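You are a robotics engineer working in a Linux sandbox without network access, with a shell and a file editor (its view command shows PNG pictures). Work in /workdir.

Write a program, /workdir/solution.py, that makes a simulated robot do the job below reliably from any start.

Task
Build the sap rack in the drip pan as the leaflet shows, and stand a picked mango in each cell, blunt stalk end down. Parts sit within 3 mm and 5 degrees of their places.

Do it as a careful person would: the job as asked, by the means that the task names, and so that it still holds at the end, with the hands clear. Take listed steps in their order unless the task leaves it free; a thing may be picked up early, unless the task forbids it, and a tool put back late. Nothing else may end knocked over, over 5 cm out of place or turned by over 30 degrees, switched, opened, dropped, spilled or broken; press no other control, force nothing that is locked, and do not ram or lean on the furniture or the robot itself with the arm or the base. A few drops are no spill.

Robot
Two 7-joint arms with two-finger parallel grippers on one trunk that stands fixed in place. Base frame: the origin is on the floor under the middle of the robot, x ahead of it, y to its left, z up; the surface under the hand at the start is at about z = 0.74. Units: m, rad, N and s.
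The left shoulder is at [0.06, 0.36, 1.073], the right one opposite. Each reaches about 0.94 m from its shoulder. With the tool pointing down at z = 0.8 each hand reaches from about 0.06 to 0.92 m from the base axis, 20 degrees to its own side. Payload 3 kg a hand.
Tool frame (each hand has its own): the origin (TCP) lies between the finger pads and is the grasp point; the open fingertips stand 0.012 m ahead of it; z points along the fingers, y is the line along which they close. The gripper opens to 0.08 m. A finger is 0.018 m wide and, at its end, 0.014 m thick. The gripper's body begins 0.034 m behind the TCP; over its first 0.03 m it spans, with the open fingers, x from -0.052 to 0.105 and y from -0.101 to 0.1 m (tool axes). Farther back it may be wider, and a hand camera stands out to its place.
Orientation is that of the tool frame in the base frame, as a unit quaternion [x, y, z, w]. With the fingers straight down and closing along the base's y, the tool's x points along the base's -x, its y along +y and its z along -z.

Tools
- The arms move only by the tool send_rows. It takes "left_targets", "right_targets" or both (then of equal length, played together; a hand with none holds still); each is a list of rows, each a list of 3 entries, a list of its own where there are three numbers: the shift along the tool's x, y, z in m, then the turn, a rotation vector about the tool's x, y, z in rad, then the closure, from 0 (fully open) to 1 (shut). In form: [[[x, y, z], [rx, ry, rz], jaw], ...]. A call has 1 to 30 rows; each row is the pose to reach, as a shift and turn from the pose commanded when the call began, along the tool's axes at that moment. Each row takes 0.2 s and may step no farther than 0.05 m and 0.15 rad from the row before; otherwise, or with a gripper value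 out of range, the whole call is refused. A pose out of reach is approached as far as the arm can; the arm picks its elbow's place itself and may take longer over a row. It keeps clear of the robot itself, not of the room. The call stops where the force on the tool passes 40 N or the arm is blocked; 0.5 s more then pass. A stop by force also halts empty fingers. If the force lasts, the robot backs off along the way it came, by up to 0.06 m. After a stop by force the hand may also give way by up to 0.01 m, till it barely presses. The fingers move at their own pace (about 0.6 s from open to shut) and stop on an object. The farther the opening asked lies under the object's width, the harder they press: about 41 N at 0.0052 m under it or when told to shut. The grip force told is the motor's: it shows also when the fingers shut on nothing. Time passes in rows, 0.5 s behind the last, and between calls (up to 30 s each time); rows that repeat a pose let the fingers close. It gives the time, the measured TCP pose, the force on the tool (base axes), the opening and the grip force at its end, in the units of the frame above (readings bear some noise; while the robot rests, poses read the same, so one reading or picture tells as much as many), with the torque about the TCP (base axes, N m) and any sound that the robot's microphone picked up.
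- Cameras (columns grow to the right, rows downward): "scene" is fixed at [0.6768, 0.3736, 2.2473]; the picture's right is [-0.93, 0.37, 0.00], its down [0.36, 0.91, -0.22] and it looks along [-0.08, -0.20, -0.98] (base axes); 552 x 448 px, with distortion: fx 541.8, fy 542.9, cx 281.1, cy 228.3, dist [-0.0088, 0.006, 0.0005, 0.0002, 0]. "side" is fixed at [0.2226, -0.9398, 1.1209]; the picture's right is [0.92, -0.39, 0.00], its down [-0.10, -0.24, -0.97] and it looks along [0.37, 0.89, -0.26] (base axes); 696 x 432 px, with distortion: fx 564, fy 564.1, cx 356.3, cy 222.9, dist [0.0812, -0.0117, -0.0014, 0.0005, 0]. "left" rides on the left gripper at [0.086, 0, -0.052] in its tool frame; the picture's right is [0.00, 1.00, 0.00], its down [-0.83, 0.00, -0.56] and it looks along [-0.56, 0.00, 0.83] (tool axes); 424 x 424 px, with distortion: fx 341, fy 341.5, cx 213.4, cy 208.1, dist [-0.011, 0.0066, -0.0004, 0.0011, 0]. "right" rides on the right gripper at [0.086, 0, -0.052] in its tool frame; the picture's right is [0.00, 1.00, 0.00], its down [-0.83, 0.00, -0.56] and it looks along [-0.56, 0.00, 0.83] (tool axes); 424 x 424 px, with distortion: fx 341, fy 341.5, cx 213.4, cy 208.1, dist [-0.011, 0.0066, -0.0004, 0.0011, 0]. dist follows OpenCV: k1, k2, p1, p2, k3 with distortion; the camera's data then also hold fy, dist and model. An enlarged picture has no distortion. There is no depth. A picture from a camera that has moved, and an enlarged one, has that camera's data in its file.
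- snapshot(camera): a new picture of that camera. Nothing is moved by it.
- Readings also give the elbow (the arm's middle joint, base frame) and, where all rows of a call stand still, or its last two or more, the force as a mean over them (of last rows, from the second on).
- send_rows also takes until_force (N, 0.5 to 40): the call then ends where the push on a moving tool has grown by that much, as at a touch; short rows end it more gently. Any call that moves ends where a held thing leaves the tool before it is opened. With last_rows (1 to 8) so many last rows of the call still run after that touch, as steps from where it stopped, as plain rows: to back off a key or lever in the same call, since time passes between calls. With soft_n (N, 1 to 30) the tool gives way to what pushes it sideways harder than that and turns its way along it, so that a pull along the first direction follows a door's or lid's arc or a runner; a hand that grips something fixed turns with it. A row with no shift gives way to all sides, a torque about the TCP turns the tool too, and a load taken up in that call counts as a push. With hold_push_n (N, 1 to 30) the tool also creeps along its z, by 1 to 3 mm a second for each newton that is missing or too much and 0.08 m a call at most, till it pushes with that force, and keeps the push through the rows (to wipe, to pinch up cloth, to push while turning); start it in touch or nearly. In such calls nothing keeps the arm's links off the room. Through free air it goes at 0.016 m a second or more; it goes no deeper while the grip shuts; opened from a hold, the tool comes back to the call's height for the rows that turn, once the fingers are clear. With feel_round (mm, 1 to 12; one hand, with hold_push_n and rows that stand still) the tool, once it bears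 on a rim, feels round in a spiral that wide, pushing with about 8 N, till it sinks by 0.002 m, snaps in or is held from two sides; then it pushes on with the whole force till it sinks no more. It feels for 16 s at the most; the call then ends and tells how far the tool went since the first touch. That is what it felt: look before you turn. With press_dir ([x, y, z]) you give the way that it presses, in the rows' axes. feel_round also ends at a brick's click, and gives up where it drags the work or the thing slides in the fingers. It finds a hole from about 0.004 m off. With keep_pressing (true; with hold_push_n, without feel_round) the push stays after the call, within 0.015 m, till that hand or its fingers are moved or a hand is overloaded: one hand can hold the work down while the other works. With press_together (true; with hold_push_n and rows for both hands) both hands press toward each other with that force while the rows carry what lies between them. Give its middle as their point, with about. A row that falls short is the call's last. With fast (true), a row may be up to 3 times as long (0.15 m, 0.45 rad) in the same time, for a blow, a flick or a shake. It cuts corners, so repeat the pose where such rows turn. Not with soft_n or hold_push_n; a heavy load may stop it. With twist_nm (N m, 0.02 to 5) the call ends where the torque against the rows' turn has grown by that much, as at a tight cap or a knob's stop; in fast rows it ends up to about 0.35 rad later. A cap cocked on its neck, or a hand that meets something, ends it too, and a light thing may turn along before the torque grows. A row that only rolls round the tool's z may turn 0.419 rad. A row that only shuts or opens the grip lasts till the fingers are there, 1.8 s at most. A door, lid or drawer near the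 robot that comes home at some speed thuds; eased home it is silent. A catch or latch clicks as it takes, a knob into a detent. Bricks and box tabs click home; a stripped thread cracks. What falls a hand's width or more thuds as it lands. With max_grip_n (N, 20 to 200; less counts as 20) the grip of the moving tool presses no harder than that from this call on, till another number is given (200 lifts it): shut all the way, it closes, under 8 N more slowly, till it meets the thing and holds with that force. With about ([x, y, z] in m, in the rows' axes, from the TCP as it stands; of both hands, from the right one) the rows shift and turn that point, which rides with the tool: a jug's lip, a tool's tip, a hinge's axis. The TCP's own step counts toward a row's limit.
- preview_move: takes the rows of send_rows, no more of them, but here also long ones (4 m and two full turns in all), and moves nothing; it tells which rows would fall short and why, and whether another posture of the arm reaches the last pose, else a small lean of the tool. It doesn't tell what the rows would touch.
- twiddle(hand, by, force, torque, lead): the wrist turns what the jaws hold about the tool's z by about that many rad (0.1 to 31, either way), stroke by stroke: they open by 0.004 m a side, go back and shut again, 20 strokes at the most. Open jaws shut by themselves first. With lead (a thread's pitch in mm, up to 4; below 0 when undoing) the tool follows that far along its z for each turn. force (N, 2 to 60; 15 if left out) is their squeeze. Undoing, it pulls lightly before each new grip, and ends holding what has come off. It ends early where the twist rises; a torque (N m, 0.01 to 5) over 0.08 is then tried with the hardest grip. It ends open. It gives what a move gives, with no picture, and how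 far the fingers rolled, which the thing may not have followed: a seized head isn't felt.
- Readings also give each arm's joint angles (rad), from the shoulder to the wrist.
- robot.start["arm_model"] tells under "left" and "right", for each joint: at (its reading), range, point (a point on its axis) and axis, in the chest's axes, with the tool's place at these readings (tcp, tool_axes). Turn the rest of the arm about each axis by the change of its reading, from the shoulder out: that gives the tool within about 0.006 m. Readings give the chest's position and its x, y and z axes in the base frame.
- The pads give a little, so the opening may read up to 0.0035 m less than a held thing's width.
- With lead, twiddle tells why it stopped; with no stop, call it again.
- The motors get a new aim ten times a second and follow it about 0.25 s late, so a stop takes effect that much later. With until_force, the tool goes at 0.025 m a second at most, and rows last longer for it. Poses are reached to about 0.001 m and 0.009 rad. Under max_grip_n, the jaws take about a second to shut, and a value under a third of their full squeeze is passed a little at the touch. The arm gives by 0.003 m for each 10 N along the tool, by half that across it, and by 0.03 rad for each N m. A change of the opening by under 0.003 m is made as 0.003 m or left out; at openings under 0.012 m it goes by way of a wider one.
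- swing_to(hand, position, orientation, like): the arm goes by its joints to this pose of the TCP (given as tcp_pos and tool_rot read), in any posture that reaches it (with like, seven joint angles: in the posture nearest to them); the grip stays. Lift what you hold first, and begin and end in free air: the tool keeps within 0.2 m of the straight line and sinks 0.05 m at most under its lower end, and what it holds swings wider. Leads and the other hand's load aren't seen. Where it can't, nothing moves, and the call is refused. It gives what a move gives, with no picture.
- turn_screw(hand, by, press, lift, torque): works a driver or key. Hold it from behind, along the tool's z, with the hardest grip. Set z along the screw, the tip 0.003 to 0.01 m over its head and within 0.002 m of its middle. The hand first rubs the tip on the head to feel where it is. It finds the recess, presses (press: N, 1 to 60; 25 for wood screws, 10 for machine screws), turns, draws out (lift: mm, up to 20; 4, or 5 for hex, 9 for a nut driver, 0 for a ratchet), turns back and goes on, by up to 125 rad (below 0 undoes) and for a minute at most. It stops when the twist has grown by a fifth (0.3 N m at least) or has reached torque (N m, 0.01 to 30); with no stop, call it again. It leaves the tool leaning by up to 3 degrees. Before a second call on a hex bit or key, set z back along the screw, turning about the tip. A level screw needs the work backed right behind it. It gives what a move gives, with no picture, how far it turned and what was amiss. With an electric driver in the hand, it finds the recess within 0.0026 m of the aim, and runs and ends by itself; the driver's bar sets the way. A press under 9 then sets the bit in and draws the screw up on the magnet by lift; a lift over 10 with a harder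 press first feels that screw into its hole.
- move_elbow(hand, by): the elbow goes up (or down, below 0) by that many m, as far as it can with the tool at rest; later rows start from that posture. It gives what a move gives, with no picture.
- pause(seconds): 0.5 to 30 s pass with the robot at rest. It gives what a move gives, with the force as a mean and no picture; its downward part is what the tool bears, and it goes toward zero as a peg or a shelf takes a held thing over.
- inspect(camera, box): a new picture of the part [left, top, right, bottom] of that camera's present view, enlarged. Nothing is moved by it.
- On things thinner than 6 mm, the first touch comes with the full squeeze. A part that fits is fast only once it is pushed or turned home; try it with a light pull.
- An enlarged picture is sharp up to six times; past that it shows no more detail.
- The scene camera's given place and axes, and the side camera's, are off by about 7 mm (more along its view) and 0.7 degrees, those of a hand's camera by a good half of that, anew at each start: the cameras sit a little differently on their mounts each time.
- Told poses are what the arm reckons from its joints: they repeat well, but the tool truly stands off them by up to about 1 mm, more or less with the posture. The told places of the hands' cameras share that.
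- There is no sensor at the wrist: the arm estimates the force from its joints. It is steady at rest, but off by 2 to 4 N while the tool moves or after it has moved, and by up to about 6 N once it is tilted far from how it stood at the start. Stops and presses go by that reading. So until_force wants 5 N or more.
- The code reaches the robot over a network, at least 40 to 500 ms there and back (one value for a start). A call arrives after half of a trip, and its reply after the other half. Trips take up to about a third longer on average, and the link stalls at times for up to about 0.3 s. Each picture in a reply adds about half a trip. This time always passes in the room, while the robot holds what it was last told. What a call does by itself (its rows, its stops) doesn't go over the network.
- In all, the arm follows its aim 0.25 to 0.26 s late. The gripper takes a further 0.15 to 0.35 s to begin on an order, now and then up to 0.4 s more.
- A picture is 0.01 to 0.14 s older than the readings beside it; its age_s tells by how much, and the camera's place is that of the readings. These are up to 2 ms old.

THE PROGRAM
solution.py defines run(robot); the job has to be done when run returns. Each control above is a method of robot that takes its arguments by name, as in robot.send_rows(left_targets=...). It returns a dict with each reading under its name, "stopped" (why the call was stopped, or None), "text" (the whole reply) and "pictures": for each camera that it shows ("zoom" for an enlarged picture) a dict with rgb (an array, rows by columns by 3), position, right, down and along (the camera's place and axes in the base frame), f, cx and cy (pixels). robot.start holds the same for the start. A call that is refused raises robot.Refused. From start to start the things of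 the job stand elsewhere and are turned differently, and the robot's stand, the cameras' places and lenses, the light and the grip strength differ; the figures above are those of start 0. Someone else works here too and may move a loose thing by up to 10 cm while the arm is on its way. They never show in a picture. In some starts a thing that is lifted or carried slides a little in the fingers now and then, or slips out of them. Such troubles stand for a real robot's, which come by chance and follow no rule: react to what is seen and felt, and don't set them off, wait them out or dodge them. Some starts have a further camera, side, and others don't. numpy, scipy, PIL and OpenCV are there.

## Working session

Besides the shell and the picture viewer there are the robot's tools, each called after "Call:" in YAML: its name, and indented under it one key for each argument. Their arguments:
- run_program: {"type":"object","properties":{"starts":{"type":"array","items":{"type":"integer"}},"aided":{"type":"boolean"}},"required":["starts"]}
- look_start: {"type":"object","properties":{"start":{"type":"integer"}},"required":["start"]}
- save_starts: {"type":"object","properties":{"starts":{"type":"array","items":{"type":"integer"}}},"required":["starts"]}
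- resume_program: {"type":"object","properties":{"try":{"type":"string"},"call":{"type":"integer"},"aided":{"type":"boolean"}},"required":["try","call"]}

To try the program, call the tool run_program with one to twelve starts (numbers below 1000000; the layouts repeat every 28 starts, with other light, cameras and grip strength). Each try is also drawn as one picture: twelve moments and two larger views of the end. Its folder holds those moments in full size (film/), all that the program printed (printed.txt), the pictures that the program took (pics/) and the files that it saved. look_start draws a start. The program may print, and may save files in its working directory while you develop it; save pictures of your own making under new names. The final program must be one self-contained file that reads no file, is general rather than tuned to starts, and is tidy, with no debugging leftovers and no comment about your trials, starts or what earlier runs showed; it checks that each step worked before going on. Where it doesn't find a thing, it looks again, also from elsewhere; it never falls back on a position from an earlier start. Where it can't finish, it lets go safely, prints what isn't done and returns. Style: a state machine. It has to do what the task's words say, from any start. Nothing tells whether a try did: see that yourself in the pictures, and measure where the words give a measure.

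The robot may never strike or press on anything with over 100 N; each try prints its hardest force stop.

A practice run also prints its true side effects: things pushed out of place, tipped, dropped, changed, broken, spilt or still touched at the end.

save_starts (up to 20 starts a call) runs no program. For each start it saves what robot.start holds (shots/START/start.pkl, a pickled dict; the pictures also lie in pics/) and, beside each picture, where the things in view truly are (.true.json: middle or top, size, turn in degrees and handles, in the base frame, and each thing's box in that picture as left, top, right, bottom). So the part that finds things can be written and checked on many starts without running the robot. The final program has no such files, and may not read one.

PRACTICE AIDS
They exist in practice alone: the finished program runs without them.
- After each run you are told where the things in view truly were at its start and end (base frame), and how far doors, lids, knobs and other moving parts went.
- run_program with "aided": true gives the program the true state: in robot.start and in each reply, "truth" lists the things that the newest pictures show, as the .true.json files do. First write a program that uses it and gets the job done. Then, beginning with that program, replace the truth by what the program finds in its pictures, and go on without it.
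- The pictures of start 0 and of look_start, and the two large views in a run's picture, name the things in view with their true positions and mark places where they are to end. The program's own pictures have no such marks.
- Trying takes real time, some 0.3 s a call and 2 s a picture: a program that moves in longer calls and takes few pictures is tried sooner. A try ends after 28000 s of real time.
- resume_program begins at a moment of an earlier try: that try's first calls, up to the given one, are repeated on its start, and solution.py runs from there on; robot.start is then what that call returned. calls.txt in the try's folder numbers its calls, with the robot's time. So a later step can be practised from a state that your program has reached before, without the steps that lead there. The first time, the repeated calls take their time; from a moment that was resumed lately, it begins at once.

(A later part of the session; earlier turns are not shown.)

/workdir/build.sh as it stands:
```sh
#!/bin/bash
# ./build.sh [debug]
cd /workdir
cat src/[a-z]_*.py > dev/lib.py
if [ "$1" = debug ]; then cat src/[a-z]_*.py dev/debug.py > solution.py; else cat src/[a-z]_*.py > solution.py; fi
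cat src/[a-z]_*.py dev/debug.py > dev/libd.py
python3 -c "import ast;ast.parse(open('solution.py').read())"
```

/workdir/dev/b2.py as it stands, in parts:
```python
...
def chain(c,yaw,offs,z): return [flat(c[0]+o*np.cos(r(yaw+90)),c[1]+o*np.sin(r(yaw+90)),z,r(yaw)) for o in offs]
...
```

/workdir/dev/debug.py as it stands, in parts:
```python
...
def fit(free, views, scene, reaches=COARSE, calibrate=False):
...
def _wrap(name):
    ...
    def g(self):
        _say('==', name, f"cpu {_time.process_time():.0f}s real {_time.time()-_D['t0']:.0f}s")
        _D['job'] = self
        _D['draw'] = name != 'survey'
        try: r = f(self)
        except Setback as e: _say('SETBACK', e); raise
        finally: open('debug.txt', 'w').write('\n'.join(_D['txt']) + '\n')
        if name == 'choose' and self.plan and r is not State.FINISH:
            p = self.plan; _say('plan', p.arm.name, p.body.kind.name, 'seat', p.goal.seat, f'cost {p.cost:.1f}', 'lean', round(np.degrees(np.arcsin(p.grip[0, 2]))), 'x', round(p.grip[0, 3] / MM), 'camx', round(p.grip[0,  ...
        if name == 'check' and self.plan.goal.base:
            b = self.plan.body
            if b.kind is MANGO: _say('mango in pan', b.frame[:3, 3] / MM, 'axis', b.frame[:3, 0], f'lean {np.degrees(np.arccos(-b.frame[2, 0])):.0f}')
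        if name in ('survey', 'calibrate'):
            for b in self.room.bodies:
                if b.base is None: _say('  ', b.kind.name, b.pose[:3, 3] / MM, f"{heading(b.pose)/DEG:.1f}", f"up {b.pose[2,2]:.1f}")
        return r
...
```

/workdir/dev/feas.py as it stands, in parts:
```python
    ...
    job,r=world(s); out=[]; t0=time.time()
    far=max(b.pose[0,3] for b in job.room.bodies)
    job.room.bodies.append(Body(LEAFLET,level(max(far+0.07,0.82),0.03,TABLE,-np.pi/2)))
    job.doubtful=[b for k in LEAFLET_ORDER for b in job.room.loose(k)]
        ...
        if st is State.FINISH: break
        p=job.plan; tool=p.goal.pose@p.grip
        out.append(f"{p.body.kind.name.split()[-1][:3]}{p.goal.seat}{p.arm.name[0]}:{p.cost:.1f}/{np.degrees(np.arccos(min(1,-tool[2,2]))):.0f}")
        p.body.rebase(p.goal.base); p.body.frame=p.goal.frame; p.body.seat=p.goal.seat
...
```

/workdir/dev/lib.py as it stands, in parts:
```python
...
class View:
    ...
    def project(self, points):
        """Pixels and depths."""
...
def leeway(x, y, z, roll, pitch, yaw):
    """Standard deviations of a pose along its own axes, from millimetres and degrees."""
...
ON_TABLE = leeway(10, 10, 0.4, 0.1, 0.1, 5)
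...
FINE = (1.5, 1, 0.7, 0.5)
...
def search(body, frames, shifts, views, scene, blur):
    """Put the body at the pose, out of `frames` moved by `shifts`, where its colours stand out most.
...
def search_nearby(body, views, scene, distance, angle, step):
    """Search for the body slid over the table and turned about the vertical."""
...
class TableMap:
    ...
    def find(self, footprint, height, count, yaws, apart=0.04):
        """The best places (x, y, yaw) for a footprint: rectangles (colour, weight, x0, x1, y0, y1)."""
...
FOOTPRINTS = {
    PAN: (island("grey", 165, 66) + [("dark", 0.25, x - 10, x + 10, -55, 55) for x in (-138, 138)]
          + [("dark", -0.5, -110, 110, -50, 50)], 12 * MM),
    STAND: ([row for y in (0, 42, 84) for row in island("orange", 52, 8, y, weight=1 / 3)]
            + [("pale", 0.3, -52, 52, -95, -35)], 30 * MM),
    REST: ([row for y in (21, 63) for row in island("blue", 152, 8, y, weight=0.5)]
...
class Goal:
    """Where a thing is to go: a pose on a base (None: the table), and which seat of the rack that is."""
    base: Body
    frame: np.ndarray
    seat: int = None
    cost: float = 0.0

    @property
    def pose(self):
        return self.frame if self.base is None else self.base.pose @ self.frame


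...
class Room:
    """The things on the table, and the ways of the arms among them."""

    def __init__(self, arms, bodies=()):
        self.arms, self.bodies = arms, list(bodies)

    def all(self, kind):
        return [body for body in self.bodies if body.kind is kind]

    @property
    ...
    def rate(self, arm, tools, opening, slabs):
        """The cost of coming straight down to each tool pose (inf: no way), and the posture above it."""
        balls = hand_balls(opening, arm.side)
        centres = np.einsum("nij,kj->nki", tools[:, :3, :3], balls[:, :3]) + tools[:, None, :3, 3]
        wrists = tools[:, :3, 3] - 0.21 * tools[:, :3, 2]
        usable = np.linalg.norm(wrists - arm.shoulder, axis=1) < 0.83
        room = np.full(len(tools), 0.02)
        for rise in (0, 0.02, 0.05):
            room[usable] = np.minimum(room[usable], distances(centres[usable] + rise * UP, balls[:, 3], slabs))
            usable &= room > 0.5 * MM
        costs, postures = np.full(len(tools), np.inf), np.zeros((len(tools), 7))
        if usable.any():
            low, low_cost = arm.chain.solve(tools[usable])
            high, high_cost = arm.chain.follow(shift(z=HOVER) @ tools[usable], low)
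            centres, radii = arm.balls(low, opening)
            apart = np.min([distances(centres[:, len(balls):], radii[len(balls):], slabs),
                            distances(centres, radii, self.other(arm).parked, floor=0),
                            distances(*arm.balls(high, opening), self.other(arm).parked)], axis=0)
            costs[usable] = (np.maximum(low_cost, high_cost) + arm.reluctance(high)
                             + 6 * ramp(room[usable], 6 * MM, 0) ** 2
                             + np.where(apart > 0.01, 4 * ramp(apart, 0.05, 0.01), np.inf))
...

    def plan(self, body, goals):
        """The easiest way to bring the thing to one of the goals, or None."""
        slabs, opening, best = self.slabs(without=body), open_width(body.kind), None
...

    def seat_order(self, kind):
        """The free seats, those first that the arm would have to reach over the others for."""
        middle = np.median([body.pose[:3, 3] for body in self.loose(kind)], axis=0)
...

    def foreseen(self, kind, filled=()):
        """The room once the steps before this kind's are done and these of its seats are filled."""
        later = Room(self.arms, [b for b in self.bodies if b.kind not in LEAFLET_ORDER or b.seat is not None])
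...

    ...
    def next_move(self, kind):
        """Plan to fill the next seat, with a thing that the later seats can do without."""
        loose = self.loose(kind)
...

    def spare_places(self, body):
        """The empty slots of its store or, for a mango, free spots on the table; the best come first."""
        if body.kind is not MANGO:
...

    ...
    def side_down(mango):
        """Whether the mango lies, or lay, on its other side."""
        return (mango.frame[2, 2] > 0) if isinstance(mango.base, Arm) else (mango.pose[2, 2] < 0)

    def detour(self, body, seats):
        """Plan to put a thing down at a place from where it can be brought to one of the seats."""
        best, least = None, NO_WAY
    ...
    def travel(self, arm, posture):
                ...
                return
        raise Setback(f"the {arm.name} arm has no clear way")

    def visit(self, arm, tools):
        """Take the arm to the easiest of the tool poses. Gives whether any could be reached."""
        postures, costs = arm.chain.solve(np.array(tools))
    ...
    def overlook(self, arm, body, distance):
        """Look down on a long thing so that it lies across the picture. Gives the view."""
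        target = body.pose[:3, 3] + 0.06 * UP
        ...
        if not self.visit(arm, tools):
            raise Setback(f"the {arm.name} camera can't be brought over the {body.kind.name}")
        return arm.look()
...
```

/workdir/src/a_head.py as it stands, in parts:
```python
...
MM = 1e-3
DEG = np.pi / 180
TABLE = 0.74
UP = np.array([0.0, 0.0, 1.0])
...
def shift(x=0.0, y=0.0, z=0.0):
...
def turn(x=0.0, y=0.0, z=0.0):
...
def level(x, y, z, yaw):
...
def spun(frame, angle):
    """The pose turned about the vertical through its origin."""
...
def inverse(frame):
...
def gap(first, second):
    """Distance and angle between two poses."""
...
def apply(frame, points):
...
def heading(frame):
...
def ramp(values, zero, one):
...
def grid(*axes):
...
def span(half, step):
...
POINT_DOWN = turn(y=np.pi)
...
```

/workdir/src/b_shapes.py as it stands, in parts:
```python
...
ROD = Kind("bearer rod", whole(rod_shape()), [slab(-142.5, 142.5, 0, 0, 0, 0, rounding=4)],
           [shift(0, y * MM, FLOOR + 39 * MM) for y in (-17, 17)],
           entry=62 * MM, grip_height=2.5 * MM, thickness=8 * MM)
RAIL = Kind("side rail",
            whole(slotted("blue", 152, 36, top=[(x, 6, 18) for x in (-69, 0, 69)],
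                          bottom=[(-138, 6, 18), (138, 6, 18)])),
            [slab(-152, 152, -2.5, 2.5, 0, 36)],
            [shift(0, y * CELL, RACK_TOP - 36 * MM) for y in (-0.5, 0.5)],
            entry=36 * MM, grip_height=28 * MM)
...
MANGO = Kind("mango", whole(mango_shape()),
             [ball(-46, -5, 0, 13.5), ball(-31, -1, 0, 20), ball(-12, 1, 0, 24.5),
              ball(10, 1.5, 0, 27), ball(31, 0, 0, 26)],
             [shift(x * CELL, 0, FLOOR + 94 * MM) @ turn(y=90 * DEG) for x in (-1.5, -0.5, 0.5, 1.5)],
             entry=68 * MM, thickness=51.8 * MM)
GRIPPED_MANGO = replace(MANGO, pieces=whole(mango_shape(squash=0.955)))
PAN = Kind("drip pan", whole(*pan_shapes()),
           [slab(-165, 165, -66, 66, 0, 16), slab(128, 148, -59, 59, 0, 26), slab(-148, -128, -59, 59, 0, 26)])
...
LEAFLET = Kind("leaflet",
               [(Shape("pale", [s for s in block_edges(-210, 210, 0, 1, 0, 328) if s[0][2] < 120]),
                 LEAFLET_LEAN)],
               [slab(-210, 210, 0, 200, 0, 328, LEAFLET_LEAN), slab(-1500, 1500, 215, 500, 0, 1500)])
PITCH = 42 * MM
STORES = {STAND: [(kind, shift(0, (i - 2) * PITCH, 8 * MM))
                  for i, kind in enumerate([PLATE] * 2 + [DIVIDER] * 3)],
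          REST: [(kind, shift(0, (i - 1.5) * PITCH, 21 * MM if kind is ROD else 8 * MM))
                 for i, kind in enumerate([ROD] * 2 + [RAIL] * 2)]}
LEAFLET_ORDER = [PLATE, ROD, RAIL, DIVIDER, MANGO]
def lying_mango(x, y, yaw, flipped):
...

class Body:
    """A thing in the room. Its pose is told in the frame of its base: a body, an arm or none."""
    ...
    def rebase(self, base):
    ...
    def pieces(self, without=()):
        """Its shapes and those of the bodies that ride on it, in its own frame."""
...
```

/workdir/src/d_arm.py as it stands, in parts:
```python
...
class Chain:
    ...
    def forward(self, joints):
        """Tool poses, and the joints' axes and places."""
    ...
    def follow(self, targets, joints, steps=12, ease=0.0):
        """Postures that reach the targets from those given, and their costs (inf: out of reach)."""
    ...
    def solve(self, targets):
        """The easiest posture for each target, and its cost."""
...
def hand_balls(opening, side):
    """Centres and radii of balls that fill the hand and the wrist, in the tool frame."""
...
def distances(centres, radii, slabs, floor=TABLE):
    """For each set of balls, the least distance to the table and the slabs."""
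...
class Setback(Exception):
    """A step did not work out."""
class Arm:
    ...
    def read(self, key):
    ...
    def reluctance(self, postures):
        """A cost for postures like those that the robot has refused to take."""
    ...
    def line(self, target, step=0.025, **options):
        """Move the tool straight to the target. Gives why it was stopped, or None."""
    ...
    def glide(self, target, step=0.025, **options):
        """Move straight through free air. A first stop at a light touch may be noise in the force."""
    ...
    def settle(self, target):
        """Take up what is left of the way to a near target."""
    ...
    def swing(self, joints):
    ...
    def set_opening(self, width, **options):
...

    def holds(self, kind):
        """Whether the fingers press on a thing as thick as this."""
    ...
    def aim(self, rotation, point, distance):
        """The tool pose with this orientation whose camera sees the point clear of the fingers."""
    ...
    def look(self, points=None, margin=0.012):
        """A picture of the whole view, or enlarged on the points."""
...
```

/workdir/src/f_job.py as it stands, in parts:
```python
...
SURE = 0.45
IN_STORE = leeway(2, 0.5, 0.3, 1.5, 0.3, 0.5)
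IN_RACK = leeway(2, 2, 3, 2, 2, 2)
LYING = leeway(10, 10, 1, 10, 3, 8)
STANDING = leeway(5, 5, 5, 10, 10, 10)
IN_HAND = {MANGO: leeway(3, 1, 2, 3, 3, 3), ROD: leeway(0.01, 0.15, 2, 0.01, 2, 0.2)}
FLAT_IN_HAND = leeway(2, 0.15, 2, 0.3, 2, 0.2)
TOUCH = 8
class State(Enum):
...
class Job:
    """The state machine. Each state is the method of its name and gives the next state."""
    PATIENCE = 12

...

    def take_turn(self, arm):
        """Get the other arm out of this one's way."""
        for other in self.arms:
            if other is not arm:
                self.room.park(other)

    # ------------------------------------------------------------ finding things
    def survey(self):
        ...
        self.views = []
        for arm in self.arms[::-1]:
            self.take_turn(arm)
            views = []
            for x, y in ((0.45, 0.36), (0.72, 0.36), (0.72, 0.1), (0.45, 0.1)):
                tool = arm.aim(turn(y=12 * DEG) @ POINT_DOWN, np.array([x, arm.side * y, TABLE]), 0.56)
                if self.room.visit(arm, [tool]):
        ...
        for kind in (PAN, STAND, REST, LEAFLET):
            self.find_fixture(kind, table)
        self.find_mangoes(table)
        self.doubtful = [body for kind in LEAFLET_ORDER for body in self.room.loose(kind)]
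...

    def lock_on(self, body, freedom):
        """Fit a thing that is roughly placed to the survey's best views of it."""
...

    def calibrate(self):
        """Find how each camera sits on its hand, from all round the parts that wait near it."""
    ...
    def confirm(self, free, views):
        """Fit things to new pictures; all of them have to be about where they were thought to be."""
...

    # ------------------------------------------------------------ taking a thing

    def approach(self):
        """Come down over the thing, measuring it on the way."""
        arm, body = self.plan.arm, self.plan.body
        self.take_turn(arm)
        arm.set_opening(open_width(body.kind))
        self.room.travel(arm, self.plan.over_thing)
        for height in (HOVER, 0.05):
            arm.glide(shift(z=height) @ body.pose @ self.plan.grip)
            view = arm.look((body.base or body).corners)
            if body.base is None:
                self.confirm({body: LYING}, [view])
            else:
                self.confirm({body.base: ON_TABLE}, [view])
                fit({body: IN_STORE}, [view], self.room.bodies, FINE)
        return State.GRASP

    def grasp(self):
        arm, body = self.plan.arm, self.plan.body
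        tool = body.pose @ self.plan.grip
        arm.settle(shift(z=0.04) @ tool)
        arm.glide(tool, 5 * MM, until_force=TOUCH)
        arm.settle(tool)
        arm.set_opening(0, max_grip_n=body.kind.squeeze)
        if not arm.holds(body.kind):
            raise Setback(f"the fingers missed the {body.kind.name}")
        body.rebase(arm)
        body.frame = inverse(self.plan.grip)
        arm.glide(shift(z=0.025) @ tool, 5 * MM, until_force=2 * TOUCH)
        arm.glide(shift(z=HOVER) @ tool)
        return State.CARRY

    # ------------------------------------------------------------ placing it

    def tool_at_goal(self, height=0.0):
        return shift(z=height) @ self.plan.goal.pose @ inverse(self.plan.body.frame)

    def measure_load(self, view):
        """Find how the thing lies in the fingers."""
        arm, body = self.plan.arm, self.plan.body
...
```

```bash
cd /workdir && cat > src/e_room.py <<'E'
# ---------------------------------------------------------------- planning

HOVER = 0.13
AWKWARD = 7
NO_WAY = 50.0


@dataclass
class Grip:
    """The tool's pose in a thing's frame, how wide the thing is there, and the fingers' play round it."""
    frame: np.ndarray
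    width: float
    play: float
    cost: float = 0.0


@dataclass
class Goal:
    """Where a thing is to go: a pose on a base (None: the table), and which seat of the rack that is."""
    base: Body
    frame: np.ndarray
    seat: int = None
    cost: float = 0.0

    @property
    def pose(self):
        return self.frame if self.base is None else self.base.pose @ self.frame


@dataclass
class Plan:
    """An arm takes a thing by a grip and brings it to a goal."""
    arm: Arm
    body: Body
    grip: Grip
    goal: Goal
    over_thing: np.ndarray      # the postures above the two ends
    over_goal: np.ndarray
    cost: float


def mango_grip(x, lean, flip, under, yaw=0, roll=0):
    frame = (shift(x * MM) @ turn(z=5 * DEG) @ turn(x=under) @ turn(z=yaw * DEG) @ turn(x=roll * DEG)
             @ shift(z=0.3 * abs(roll) * MM) @ turn(y=-lean * DEG) @ POINT_DOWN @ turn(z=flip))
    skin = apply(inverse(frame), MANGO.pieces[0][0].points)
    between = skin[(abs(skin[:, ::2] - (0, MM)) < (9 * MM, 8 * MM)).all(axis=1), 1]
    return Grip(frame @ shift(y=(between.min() + between.max()) / 2), np.ptp(between), 12 * MM,
                abs(yaw) / 8 + abs(roll) / 6)


@cache
def grips(kind, slanted=False):
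    """The ways to hold a sort of thing. Slanted grips only serve to move a mango aside."""
    halves = (0, np.pi)
    if kind is not MANGO:
        leans = (0, -12, 12) if kind in (ROD, RAIL) else (0, -12, 12, -24, 24)
        return [Grip(shift(z=kind.grip_height) @ turn(y=lean * DEG) @ POINT_DOWN @ turn(z=flip),
                     kind.thickness, 10 * MM, abs(lean) / 8) for lean, flip in product(leans, halves)]
    if slanted:
        return [mango_grip(*way) for way in product(
            (0, -16), (-20, 0, 20, 38), halves, halves, (0, -12, 12, -24, 24), (0, -10, 10, -18, 18))]
    stances = ((48, np.pi), (38, np.pi), (26, np.pi), (10, np.pi), (20, 0), (5, 0))
    return [replace(mango_grip(x, lean, flip, under), cost=cost)
            for (x, cost), (lean, flip), under in product(((-19, 0), (-24, 1.5)), stances, halves)]


class Room:
    """The things on the table, and the ways of the arms among them."""

    def __init__(self, arms, bodies=()):
        self.arms, self.bodies = arms, list(bodies)

    def all(self, kind):
        return [body for body in self.bodies if body.kind is kind]

    @property
    def pan(self):
        return self.all(PAN)[0]

    def other(self, arm):
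        return next(other for other in self.arms if other is not arm)

    def forget(self, body):
        body.rebase(None)
        self.bodies.remove(body)

    def loose(self, kind):
        return [body for body in self.all(kind) if body.seat is None]

    def free_seats(self, kind):
        taken = [body.seat for body in self.all(kind)]
        return [seat for seat in range(len(kind.seats)) if seat not in taken]

    def seat_goals(self, kind, seats):
        turns = np.arange(0, 360, 15 if kind is MANGO else 180) * DEG
        return [Goal(self.pan, spun(kind.seats[seat], angle), seat) for seat in seats for angle in turns]

    def slabs(self, without=None):
        return [(body.pose @ frame, half, rounding) for body in self.bodies
                if body is not without and not isinstance(body.base, Arm)
                for frame, half, rounding in body.kind.slabs]

    def rate(self, arm, tools, openings, slabs):
        """The cost of coming straight down to each tool pose (inf: no way), and the posture above it."""
        tools, shut = np.array(tools), hand_balls(0, arm.side)
        balls = shut + np.multiply.outer(openings, hand_balls(1, arm.side) - shut)
        centres = np.einsum("nij,nkj->nki", tools[:, :3, :3], balls[..., :3]) + tools[:, None, :3, 3]
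        wrists = tools[:, :3, 3] - 0.21 * tools[:, :3, 2]
        usable = np.linalg.norm(wrists - arm.shoulder, axis=1) < 0.83
        room = np.full(len(tools), 0.02)
        for rise in (0, 0.02, 0.05):
            room[usable] = np.minimum(room[usable], distances(centres[usable] + rise * UP, shut[:, 3], slabs))
            usable &= room > 0.5 * MM
        costs, postures = np.full(len(tools), np.inf), np.zeros((len(tools), 7))
        if usable.any():
            low, low_cost = arm.chain.solve(tools[usable])
            high, high_cost = arm.chain.follow(shift(z=HOVER) @ tools[usable], low)
            centres, radii = arm.balls(low, arm.WIDE)
            apart = np.min([distances(centres[:, len(shut):], radii[len(shut):], slabs),
                            distances(centres, radii, self.other(arm).parked, floor=0),
                            distances(*arm.balls(high, arm.WIDE), self.other(arm).parked)], axis=0)
            costs[usable] = (np.maximum(low_cost, high_cost) + arm.reluctance(high)
                             + 6 * ramp(room[usable], 6 * MM, 0) ** 2
                             + np.where(apart > 0.01, 4 * ramp(apart, 0.05, 0.01), np.inf))
            postures[usable] = high
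        return costs, postures

    def plan(self, body, goals):
        """The easiest way to bring the thing to one of the goals, or None."""
        slabs, best = self.slabs(without=body), None
        held = isinstance(body.base, Arm)
        if held:
            ways = [Grip(inverse(body.frame), body.base.opening, 10 * MM)]
        else:
            ways = grips(body.kind, slanted=goals[0].base is None)
        for arm in [body.base] if held else self.arms:
            costs, over_thing = np.zeros(1), [None]
            if not held:
                costs, over_thing = self.rate(arm, [body.pose @ way.frame for way in ways],
                                              [way.width + way.play for way in ways], slabs)
            costs += [way.cost for way in ways]
            pairs = [(i, goal) for i in np.argsort(costs)[:16] if np.isfinite(costs[i]) for goal in goals]
            if not pairs:
                continue
            totals, over_goal = self.rate(arm, [goal.pose @ ways[i].frame for i, goal in pairs],
                                          [ways[i].width + 7 * MM for i, _ in pairs], slabs)
            totals += [costs[i] + goal.cost for i, goal in pairs]
            k = totals.argmin()
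            if totals[k] < (best.cost if best else np.inf):
                i, goal = pairs[k]
                best = Plan(arm, body, ways[i], goal, over_thing[i], over_goal[k], totals[k])
        return best

    def seat_order(self, kind):
        """The free seats, those first that the arm would have to reach over the others for."""
        middle = np.median([body.pose[:3, 3] for body in self.loose(kind)], axis=0)
        shoulder = min((arm.shoulder for arm in self.arms), key=lambda p: np.linalg.norm(p - middle))
        along = apply(inverse(self.pan.pose), shoulder)
        return sorted(self.free_seats(kind), key=lambda seat: kind.seats[seat][:2, 3] @ along[:2])

    def foreseen(self, kind, filled=()):
        """The room once the steps before this kind's are done and these of its seats are filled."""
        later = Room(self.arms, [b for b in self.bodies if b.kind not in LEAFLET_ORDER or b.seat is not None])
        for earlier in LEAFLET_ORDER[:LEAFLET_ORDER.index(kind)]:
            later.bodies += [Body(earlier, earlier.seats[seat], self.pan) for seat in self.free_seats(earlier)]
        later.bodies += [Body(kind, kind.seats[seat], self.pan) for seat in filled]
        return later

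    def cost_to_seat(self, body, seats, filled=()):
        plan = self.foreseen(body.kind, filled).plan(body, self.seat_goals(body.kind, seats))
        return plan.cost if plan else NO_WAY

    def next_move(self, kind):
        """Plan to fill the next seat, with a thing that the later seats can do without."""
        loose = self.loose(kind)
        loose = [body for body in loose if body.base in self.arms + [self.pan]] or loose
        seats = self.seat_order(kind)
        plans = [self.plan(body, self.seat_goals(kind, seats[:1])) for body in loose]
        if not any(plans):
            return next(filter(None, (self.detour(body, seats[:1]) for body in loose)), None)
        costs = [[plan.cost if plan else 10 * NO_WAY]
                 + [self.cost_to_seat(body, [seat], seats[:i]) for i, seat in enumerate(seats[:len(loose)]) if i]
                 for body, plan in zip(loose, plans)]
        return plans[linear_sum_assignment(np.transpose(costs))[1][0]]

    def spare_places(self, body):
        """The empty slots of its store or, for a mango, free spots on the table; the best come first."""
        if body.kind is not MANGO:
            store = next(b for b in self.bodies if body.kind in dict(STORES.get(b.kind, ())))
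            return [Goal(store, spun(frame, angle)) for kind, frame in STORES[store.kind] for angle in (0, np.pi)
                    if (kind is ROD) == (body.kind is ROD)
                    and all(gap(frame, other.frame)[0] > PITCH / 2 for other in store.riders)]
        back = self.all(LEAFLET)[0].pose[0, 3]
        spots = grid(back - np.arange(0.16, 0.5, 0.08), self.pan.pose[1, 3] + span(0.48, 0.08), [TABLE + 0.05])
        room = distances(spots[:, None], 0, self.slabs(without=body), floor=0)
        merit = np.minimum(room, 0.14) - 0.1 * np.linalg.norm(spots - body.pose[:3, 3], axis=1)
        return [Goal(None, lying_mango(x, y, np.arctan2(y - arm.shoulder[1], x), self.side_down(body)))
                for x, y, _ in spots[[i for i in np.argsort(-merit) if room[i] > 0.09][:15]] for arm in self.arms]

    @staticmethod
    def side_down(mango):
        """Whether the mango lies, or lay, on its other side."""
        return (mango.frame[2, 2] > 0) if isinstance(mango.base, Arm) else (mango.pose[2, 2] < 0)

    def detour(self, body, seats):
        """Plan to put a thing down at a place from where it can be brought to one of the seats."""
        best, least = None, NO_WAY
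        for goal in self.spare_places(body):
            plan = self.plan(body, [goal])
            onward = plan and self.cost_to_seat(Body(body.kind, goal.pose), seats)
            if plan and plan.cost + onward < least:
                best, least = plan, plan.cost + onward
                if onward < AWKWARD / 2:
                    break
        return best

    def route(self, arm, posture):
        """The postures by which the arm gets to this one, over whatever stands in the way."""
        slabs, load = self.slabs(), arm.load()

        def room(postures):
            return distances(*arm.balls(postures, arm.opening, load), slabs).min()

        ends = np.array([arm.joints, posture])
        needed = min(0.03, room(ends) - 4 * MM)
        tools = arm.chain.forward(ends)[0]
        for rise, back in ((0, 0), (0.06, 0), (0.12, 0.04), (0.2, 0.1), (0.3, 0.2)):
            way = [ends[0], *arm.chain.follow(shift(-back, 0, rise) @ tools, ends)[0], ends[1]]
            legs = [(a, b) for a, b in zip(way, way[1:]) if abs(b - a).max() > 0.02]
            if all(room(np.linspace(a, b, 40)) > needed for a, b in legs):
                return [stop for a, b in legs for stop in np.linspace(a, b, int(abs(b - a).max() / 1.5) + 2)[1:]]
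        raise Setback(f"the {arm.name} arm has no clear way")

    def travel(self, arm, posture):
        try:
            for stop in self.route(arm, posture):
                arm.swing(stop)
        except Setback:
            arm.refused.append(posture)
            raise

    def visit(self, arm, tools):
        """Take the arm to the easiest of the tool poses. Gives whether any could be reached."""
        postures, costs = arm.chain.solve(np.array(tools))
        room = distances(*arm.balls(postures, arm.opening, arm.load()), self.slabs() + self.other(arm).parked)
        costs += arm.reluctance(postures) + 0.2 * abs(postures - arm.joints).max(axis=1)
        costs[room < 0.03] = np.inf
        if np.isfinite(costs.min()):
            self.travel(arm, postures[costs.argmin()])
        return np.isfinite(costs.min())

    def overlook(self, arm, body, distance):
        """Look down on a long thing so that it lies across the picture. Gives the view."""
        target = body.pose[:3, 3] + 0.06 * UP
        tools = [arm.aim(turn(z=heading(body.pose) + roll * DEG) @ POINT_DOWN, target, distance)
                 for roll in (-120, -90, -60, 60, 90, 120)]
        if not self.visit(arm, tools):
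            raise Setback(f"the {arm.name} camera can't be brought over the {body.kind.name}")
        return arm.look()

    def park(self, arm):
        if gap(arm.pose, arm.chain.forward(arm.rest[None])[0][0])[0] > 0.01:
            self.travel(arm, arm.rest)


E
python3 - <<'E'
p='/workdir/src/f_job.py'; s=open(p).read()
def rep(a,b):
    global s
    assert a in s, a
    s=s.replace(a,b)
rep("LYING = leeway(10, 10, 1, 10, 3, 8)","LYING = leeway(10, 10, 0.5, 0.2, 0.5, 8)")
rep("IN_HAND = {MANGO: leeway(3, 1, 2, 3, 3, 3)","IN_HAND = {MANGO: leeway(3, 1, 3, 3, 5, 3)")
rep('''    def take_turn(self, arm):
        """Get the other arm out of this one's way."""
        for other in self.arms:
            if other is not arm:
                self.room.park(other)
''','''    def take_turn(self, arm):
        """Get the other arm out of this one's way."""
        self.room.park(self.room.other(arm))
''')
rep('''        for arm in self.arms[::-1]:
            self.take_turn(arm)
            views = []
            for x, y in ((0.45, 0.36), (0.72, 0.36), (0.72, 0.1), (0.45, 0.1)):
''','''        free = [arm for arm in self.arms[::-1] if not arm.riders]
        across = [(0.45, -0.16), (0.72, -0.16)] if len(free) == 1 else []
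        for arm in free:
            self.take_turn(arm)
            views = []
            for x, y in [(0.45, 0.36), (0.72, 0.36), (0.72, 0.1), (0.45, 0.1)] + across:
''')
a=s.index('    def lock_on('); b=s.index('    def calibrate(')
s=s[:a]+'''    def best_views(self, body):
        def off_centre(view):
            return np.linalg.norm(view.project(body.corners)[0] - view.centre + (0, 40), axis=1).max()

        return sorted(self.views, key=off_centre)[:2]

    def lock_on(self, body, freedom):
        """Fit a thing that is roughly placed to the survey's best views of it."""
        views = self.best_views(body)
        search_nearby(body, views, self.room.bodies, 15 * MM, 6 * DEG, 3 * MM)
        return fit({body: freedom}, views, self.room.bodies)[body]

    def find_fixture(self, kind, table):
        body = Body(kind, np.eye(4))
        body.riders = [Body(part, frame, body) for part, frame in STORES.get(kind, ())]
        yaws = np.arange(*{PAN: (0, 180), LEAFLET: (-120, -60)}.get(kind, (0, 360)), 3) * DEG
        results = []
        for x, y, yaw in table.find(*FOOTPRINTS[kind], 3, yaws, apart=0.02):
            body.frame = level(x, y, TABLE, yaw)
            results.append((self.lock_on(body, ON_TABLE), body.frame))
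        share, body.frame = max(results, key=lambda result: result[0], default=(0, body.frame))
        if share < 0.3:
            raise Setback(f"the {kind.name} was not found")
        self.room.bodies += [body] + body.riders

    def follow_fixture(self, body):
        """Find a thing again that may have been pushed aside. An empty store can't be told from the table."""
        before = body.frame
        if body.pieces() and self.lock_on(body, ON_TABLE) < SURE:
            body.frame = before
            search_nearby(body, self.best_views(body), self.room.bodies, 0.13, 45 * DEG, 8 * MM)
            if self.lock_on(body, ON_TABLE) < 0.3:
                body.frame = before
                raise Setback(f"the {body.kind.name} was not found")

    def find_mangoes(self, table):
        self.room.bodies = [body for body in self.room.bodies if body.kind is not MANGO or body.base]
        for x, y, yaw in table.find(*FOOTPRINTS[MANGO], 12, np.arange(0, 180, 10) * DEG, apart=0.045):
            if len(self.room.all(MANGO)) == len(MANGO.seats):
                break
            if distances(np.array([[x, y, TABLE + 0.02]]), 0, self.room.slabs(), floor=0) < 0.012:
                continue
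            body, results = Body(MANGO, np.eye(4)), []
            for end, flipped in product((0, np.pi), (False, True)):
                body.frame = lying_mango(x, y, yaw + end, flipped)
                results.append((self.lock_on(body, leeway(10, 10, 1, 3, 2, 8)), body.frame))
            share, body.frame = max(results, key=lambda result: result[0])
            if share > 0.4:
                body.frame = laid_down(body.frame)
                self.room.bodies.append(body)

'''+s[b:]
rep('''            self.find_fixture(kind, table)
''','''            if self.room.all(kind):
                self.follow_fixture(*self.room.all(kind))
            else:
                self.find_fixture(kind, table)
''')
a=s.index('    # ------------------------------------------------------------ taking a thing')
s=s[:a]+'''    # ------------------------------------------------------------ taking a thing

    def approach(self):
        """Come down over the thing, measuring it on the way."""
        arm, body, grip = self.plan.arm, self.plan.body, self.plan.grip
        self.take_turn(arm)
        arm.set_opening(grip.width + grip.play)
        self.room.travel(arm, self.plan.over_thing)
        for height in (HOVER, 0.05):
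            arm.glide(shift(z=height) @ body.pose @ grip.frame)
            view = arm.look((body.base or body).corners)
            if body.base is None:
                self.confirm({body: LYING}, [view])
            else:
                self.confirm({body.base: ON_TABLE}, [view])
                fit({body: IN_STORE}, [view], self.room.bodies, FINE)
        return State.GRASP

    def grasp(self):
        arm, body, grip = self.plan.arm, self.plan.body, self.plan.grip
        tool = body.pose @ grip.frame
        arm.settle(shift(z=0.04) @ tool)
        arm.glide(tool, 5 * MM, until_force=TOUCH)
        arm.settle(tool)
        if body.kind is MANGO:
            arm.close_gently(grip.width)
        else:
            arm.set_opening(0, max_grip_n=45)
        if not arm.holds(body.kind):
            raise Setback(f"the fingers missed the {body.kind.name}")
        body.rebase(arm)
        body.frame = inverse(grip.frame)
        arm.glide(shift(z=0.025) @ tool, 5 * MM, until_force=2 * TOUCH)
        arm.glide(shift(z=HOVER) @ tool)
        return State.CARRY

    # ------------------------------------------------------------ placing it

    def tool_at_goal(self, height=0.0):
        return shift(z=height) @ self.plan.goal.pose @ inverse(self.plan.body.frame)

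    def measure_load(self, view):
        """Find how the thing lies in the fingers."""
        arm, body = self.plan.arm, self.plan.body
        if not arm.holds(body.kind):
            raise Setback(f"the {body.kind.name} has slipped out of the fingers")
        load = Body(GRIPPED_MANGO if body.kind is MANGO else body.kind, body.frame, arm)
        freedom = {load: IN_HAND.get(body.kind, FLAT_IN_HAND)}
        results = [(fit(freedom, [view], [])[load], load.frame)]
        if results[0][0] < 0.7:
            slides = grid(span(15 * MM, 2.5 * MM), [0], span(15 * MM, 2.5 * MM)) @ arm.pose[:3, :3].T
            search(load, [arm.pose @ turn(y=a) @ body.frame for a in span(45 * DEG, 3 * DEG)],
                   slides, [view], [], 2 * MM)
            results.append((fit(freedom, [view], [])[load], load.frame))
        body.frame = max(results, key=lambda result: result[0])[1]

    def line_up(self, height):
        """Go to a height over the goal and measure the thing in the hand and what is to take it."""
        arm, body, goal = self.plan.arm, self.plan.body, self.plan.goal
        arm.glide(self.tool_at_goal(height))
        view = arm.look()
        self.measure_load(view)
        if body.kind is not MANGO:
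            self.confirm({goal.base: ON_TABLE}, [view])

    def carry(self):
        arm, body, goal = self.plan.arm, self.plan.body, self.plan.goal
        self.take_turn(arm)
        if body.kind is MANGO and goal.base:
            self.confirm({self.pan: ON_TABLE}, [self.room.overlook(arm, self.pan, 0.3)])
        self.room.travel(arm, self.plan.over_goal)
        self.line_up(HOVER)
        return State.INSERT

    def insert(self):
        """Lower the thing into its seat; where it lands on an edge, try again a little aside."""
        arm, body, goal = self.plan.arm, self.plan.body, self.plan.goal
        entry = body.kind.entry
        for aside in (0, 1, -1, 2, -2):
            self.line_up(entry + 8 * MM)
            step = shift(*goal.pose[:3, 0] * aside * MM * (body.kind is not MANGO))
            arm.settle(step @ self.tool_at_goal(entry + 4 * MM))
            arm.line(step @ self.tool_at_goal(-0.7 * MM), 2.5 * MM, until_force=TOUCH)
            if body.pose[2, 3] - goal.pose[2, 3] < (6 if body.kind is MANGO else 2) * MM:
                return State.RELEASE
            arm.glide(shift(z=0.01) @ arm.pose, 5 * MM)
        raise Setback(f"the {body.kind.name} does not go into its place")

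    def release(self):
        arm, body, goal = self.plan.arm, self.plan.body, self.plan.goal
        body.rebase(goal.base)
        arm.set_opening(arm.opening + 0.01)
        arm.glide(shift(z=0.04) @ arm.pose, 5 * MM, until_force=TOUCH)
        arm.glide(shift(z=HOVER - 0.04) @ arm.pose)
        return State.CHECK

    def check(self):
        """See that the thing sits in its seat."""
        arm, body, goal = self.plan.arm, self.plan.body, self.plan.goal
        if goal.base is None:
            body.frame = laid_down(body.frame)
        if goal.base is not self.pan:
            return State.CHOOSE
        views = [] if body.kind is MANGO else [arm.look()]
        views.append(self.room.overlook(arm, self.pan, 0.3))
        if body.kind is MANGO:
            place = body.pose
            frames = [shift(*place[:3, 3] - 0.035 * UP) @ turn(x * DEG, y * DEG) @ shift(z=0.035) @ pose(place[:3, :3])
                      for x, y in grid(span(21, 7), span(21, 7))]
            search(body, frames, grid(span(4 * MM, 2 * MM), span(4 * MM, 2 * MM), [0]), views, self.room.bodies, 2 * MM)
        fit({self.pan: ON_TABLE, body: STANDING if body.kind is MANGO else IN_RACK}, views, self.room.bodies)
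        body.seat = goal.seat
        if body.kind is not MANGO:
            body.frame = goal.frame
        return State.CHOOSE

    # ------------------------------------------------------------ trouble and the end

    def recover(self):
        """Back away from the trouble, so as to look at everything anew."""
        self.setbacks += 1
        if self.setbacks > self.PATIENCE:
            return State.FINISH
        for arm in self.arms:
            for body in list(arm.riders):
                if not arm.holds(body.kind):
                    self.room.forget(body)
            if not arm.riders and arm.squeeze > 1.5:
                arm.set_opening(arm.opening + 0.01)
            rise = TABLE + 0.24 - arm.pose[2, 3]
            if rise > 0:
                arm.line(shift(z=min(rise, HOVER)) @ arm.pose, 0.01, until_force=2 * TOUCH)
        return State.SURVEY

    def finish(self):
        for arm in self.arms:
            self.room.park(arm)
        return State.DONE


def run(robot):
    Job(robot).run()
'''
rep("PATIENCE = 12","PATIENCE = 3")
open(p,'w').write(s)

p='/workdir/src/b_shapes.py'; s=open(p).read()
rep('''class Body:''','''def laid_down(frame):
    """The pose at rest on the table of a mango that was about at this one."""
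    return lying_mango(*frame[:2, 3], heading(frame), frame[2, 2] < 0)


class Body:''')
open(p,'w').write(s)

p='/workdir/src/d_arm.py'; s=open(p).read()
rep('''    def holds(self, kind):''','''    def close_gently(self, width):
        """Take a soft thing with about 10 N. The fingers close in one go: a bare touch can make them snatch."""
        asked = width - 5.8 * MM
        for _ in range(4):
            self.set_opening(asked, max_grip_n=20)
            if self.squeeze > 6.5:
                break
            asked -= max(10.5 - self.squeeze, 7) / 2.2 * MM

    def holds(self, kind):''')
open(p,'w').write(s)

p='/workdir/dev/debug.py'; s=open(p).read()
s=s.replace("p.grip[0, 2]","p.grip.frame[0, 2]").replace("p.grip[0, 3]","p.grip.frame[0, 3]").replace("p.grip[0, 0]","p.grip.frame[0, 0]")
s=s.replace("_D['draw'] = name != 'survey'","_D['draw'] = name != 'survey' or self.calibrated")
open(p,'w').write(s)
p='/workdir/dev/feas.py'; s=open(p).read()
s=s.replace("p.goal.pose@p.grip\n","p.goal.pose@p.grip.frame\n").replace("max(far+0.07,0.82),0.03","max(far+0.053,0.82),0.03")
s=s.replace("far=max(b.pose[0,3] for b in job.room.bodies)","far=max(b.pose[0,3] for b in job.room.bodies if abs(b.pose[1,3])<0.2)")
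open(p,'w').write(s)
E
./build.sh debug; (python3 dev/feas.py 6 0 1 2 3 > dev/o1.txt 2>&1 &  python3 dev/feas.py 8 4 9 15 19 > dev/o2.txt 2>&1; wait); cut -c1-300 dev/o1.txt dev/o2.txt
```

```text
6 23s manNonel:10.3/44 pla0r:0.5/0 pla1r:0.3/0 rod1l:0.3/0 rod0l:1.4/0 rai1l:0.5/0 rai0l:1.0/0 div0r:0.4/0 div1r:0.4/0 div2r:0.4/0 man0r:2.7/64 man1r:4.5/42 man2l:3.1/64 man3r:2.8/70
0 23s pla1r:0.4/0 pla0r:0.3/0 rod0l:0.3/0 rod1l:1.3/0 rai0l:0.2/0 rai1l:0.3/0 div2l:0.8/0 div1l:0.8/0 div0r:0.3/0 man3l:6.8/80 man2r:3.4/42 man1r:3.4/80 man0r:2.9/80
1 19s pla0r:0.5/0 pla1r:0.2/0 divNoner:8.1/24 rod1l:0.4/0 rod0l:1.4/0 rai1l:0.5/0 rai0l:0.4/0 div0r:0.4/0 div1r:0.3/0 div2r:0.3/0 man0r:4.4/85 man1r:3.7/64 man2r:3.5/64 man3r:3.3/85
2 65s manNonel:0.6/14 pla1r:0.4/0 pla0r:0.5/0 rod0l:0.4/0 rod1l:1.4/0 rai0l:0.3/0 rai1l:0.3/0 div2l:0.4/0 div1l:0.5/0 div0r:0.5/0 man3r:5.0/70 man2l:3.6/42 man1l:3.6/64 man0r:6.2/64
3 33s pla0r:3.4/0 pla1r:7.6/24 rod1l:0.4/0 rod0l:1.4/0 rai1l:0.3/0 rai0l:0.3/0 div0r:0.4/0 div1l:0.7/0 div2r:0.6/0 man0r:3.0/85 man1l:2.9/42 man2l:3.2/64 man3l:5.6/85
8 25s manNonel:4.5/18 pla0l:2.3/12 pla1r:0.4/0 rod1l:0.3/0 rod0l:1.4/0 rai1l:0.3/0 rai0l:0.3/0 div0l:0.7/0 div1r:0.6/0 div2r:0.5/0 man0l:2.2/42 man1r:5.4/52 man2r:2.8/42 man3r:2.7/70
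4 31s pla0r:0.8/0 pla1r:1.8/0 rod1l:1.7/0 rod0l:1.4/0 rai1l:0.3/0 rai0l:0.3/0 div0r:0.3/0 div1r:0.4/0 div2r:0.5/0 man0r:2.4/80 man1l:3.5/52 man2r:8.0/52 man3r:7.6/42
9 27s pla1r:0.5/0 pla0r:0.3/0 rod0l:0.3/0 rod1l:1.4/0 rai0l:0.4/0 rai1l:1.7/0 div2r:0.5/0 div1r:0.5/0 div0r:0.4/0 man3l:2.4/70 man2r:3.5/52 man1r:3.4/42 man0r:2.4/70
15 18s pla0r:0.3/0 pla1r:0.3/0 rod1l:0.3/0 rod0l:1.4/0 rai1l:0.4/0 rai0l:0.5/0 div0r:0.3/0 div1r:0.3/0 div2r:0.3/0 man0r:2.6/64 man1r:4.2/42 man2r:5.3/70 man3l:5.9/64
19 23s manNonel:0.5/14 pla0r:2.5/12 pla1r:0.3/0 rod1l:0.3/0 rod0l:1.4/0 rai1l:0.4/0 rai0l:0.5/0 div0r:2.1/12 div1r:0.5/0 div2r:0.4/0 man0l:2.6/42 man1r:2.9/42 man2r:2.7/64 man3r:4.3/85
```

```bash
cd /workdir && ls && wc -l src/*.py && cat build.sh
```

```text
build.sh
dev
pics
runs
shots
solution.py
src
start0
   98 src/a_head.py
  279 src/b_shapes.py
  332 src/c_vision.py
  242 src/d_arm.py
  265 src/e_room.py
  332 src/f_job.py
 1548 total
#!/bin/bash
# ./build.sh [debug]
cd /workdir
cat src/[a-z]_*.py > dev/lib.py
if [ "$1" = debug ]; then cat src/[a-z]_*.py dev/debug.py > solution.py; else cat src/[a-z]_*.py > solution.py; fi
cat src/[a-z]_*.py dev/debug.py > dev/libd.py
python3 -c "import ast;ast.parse(open('solution.py').read())"
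```

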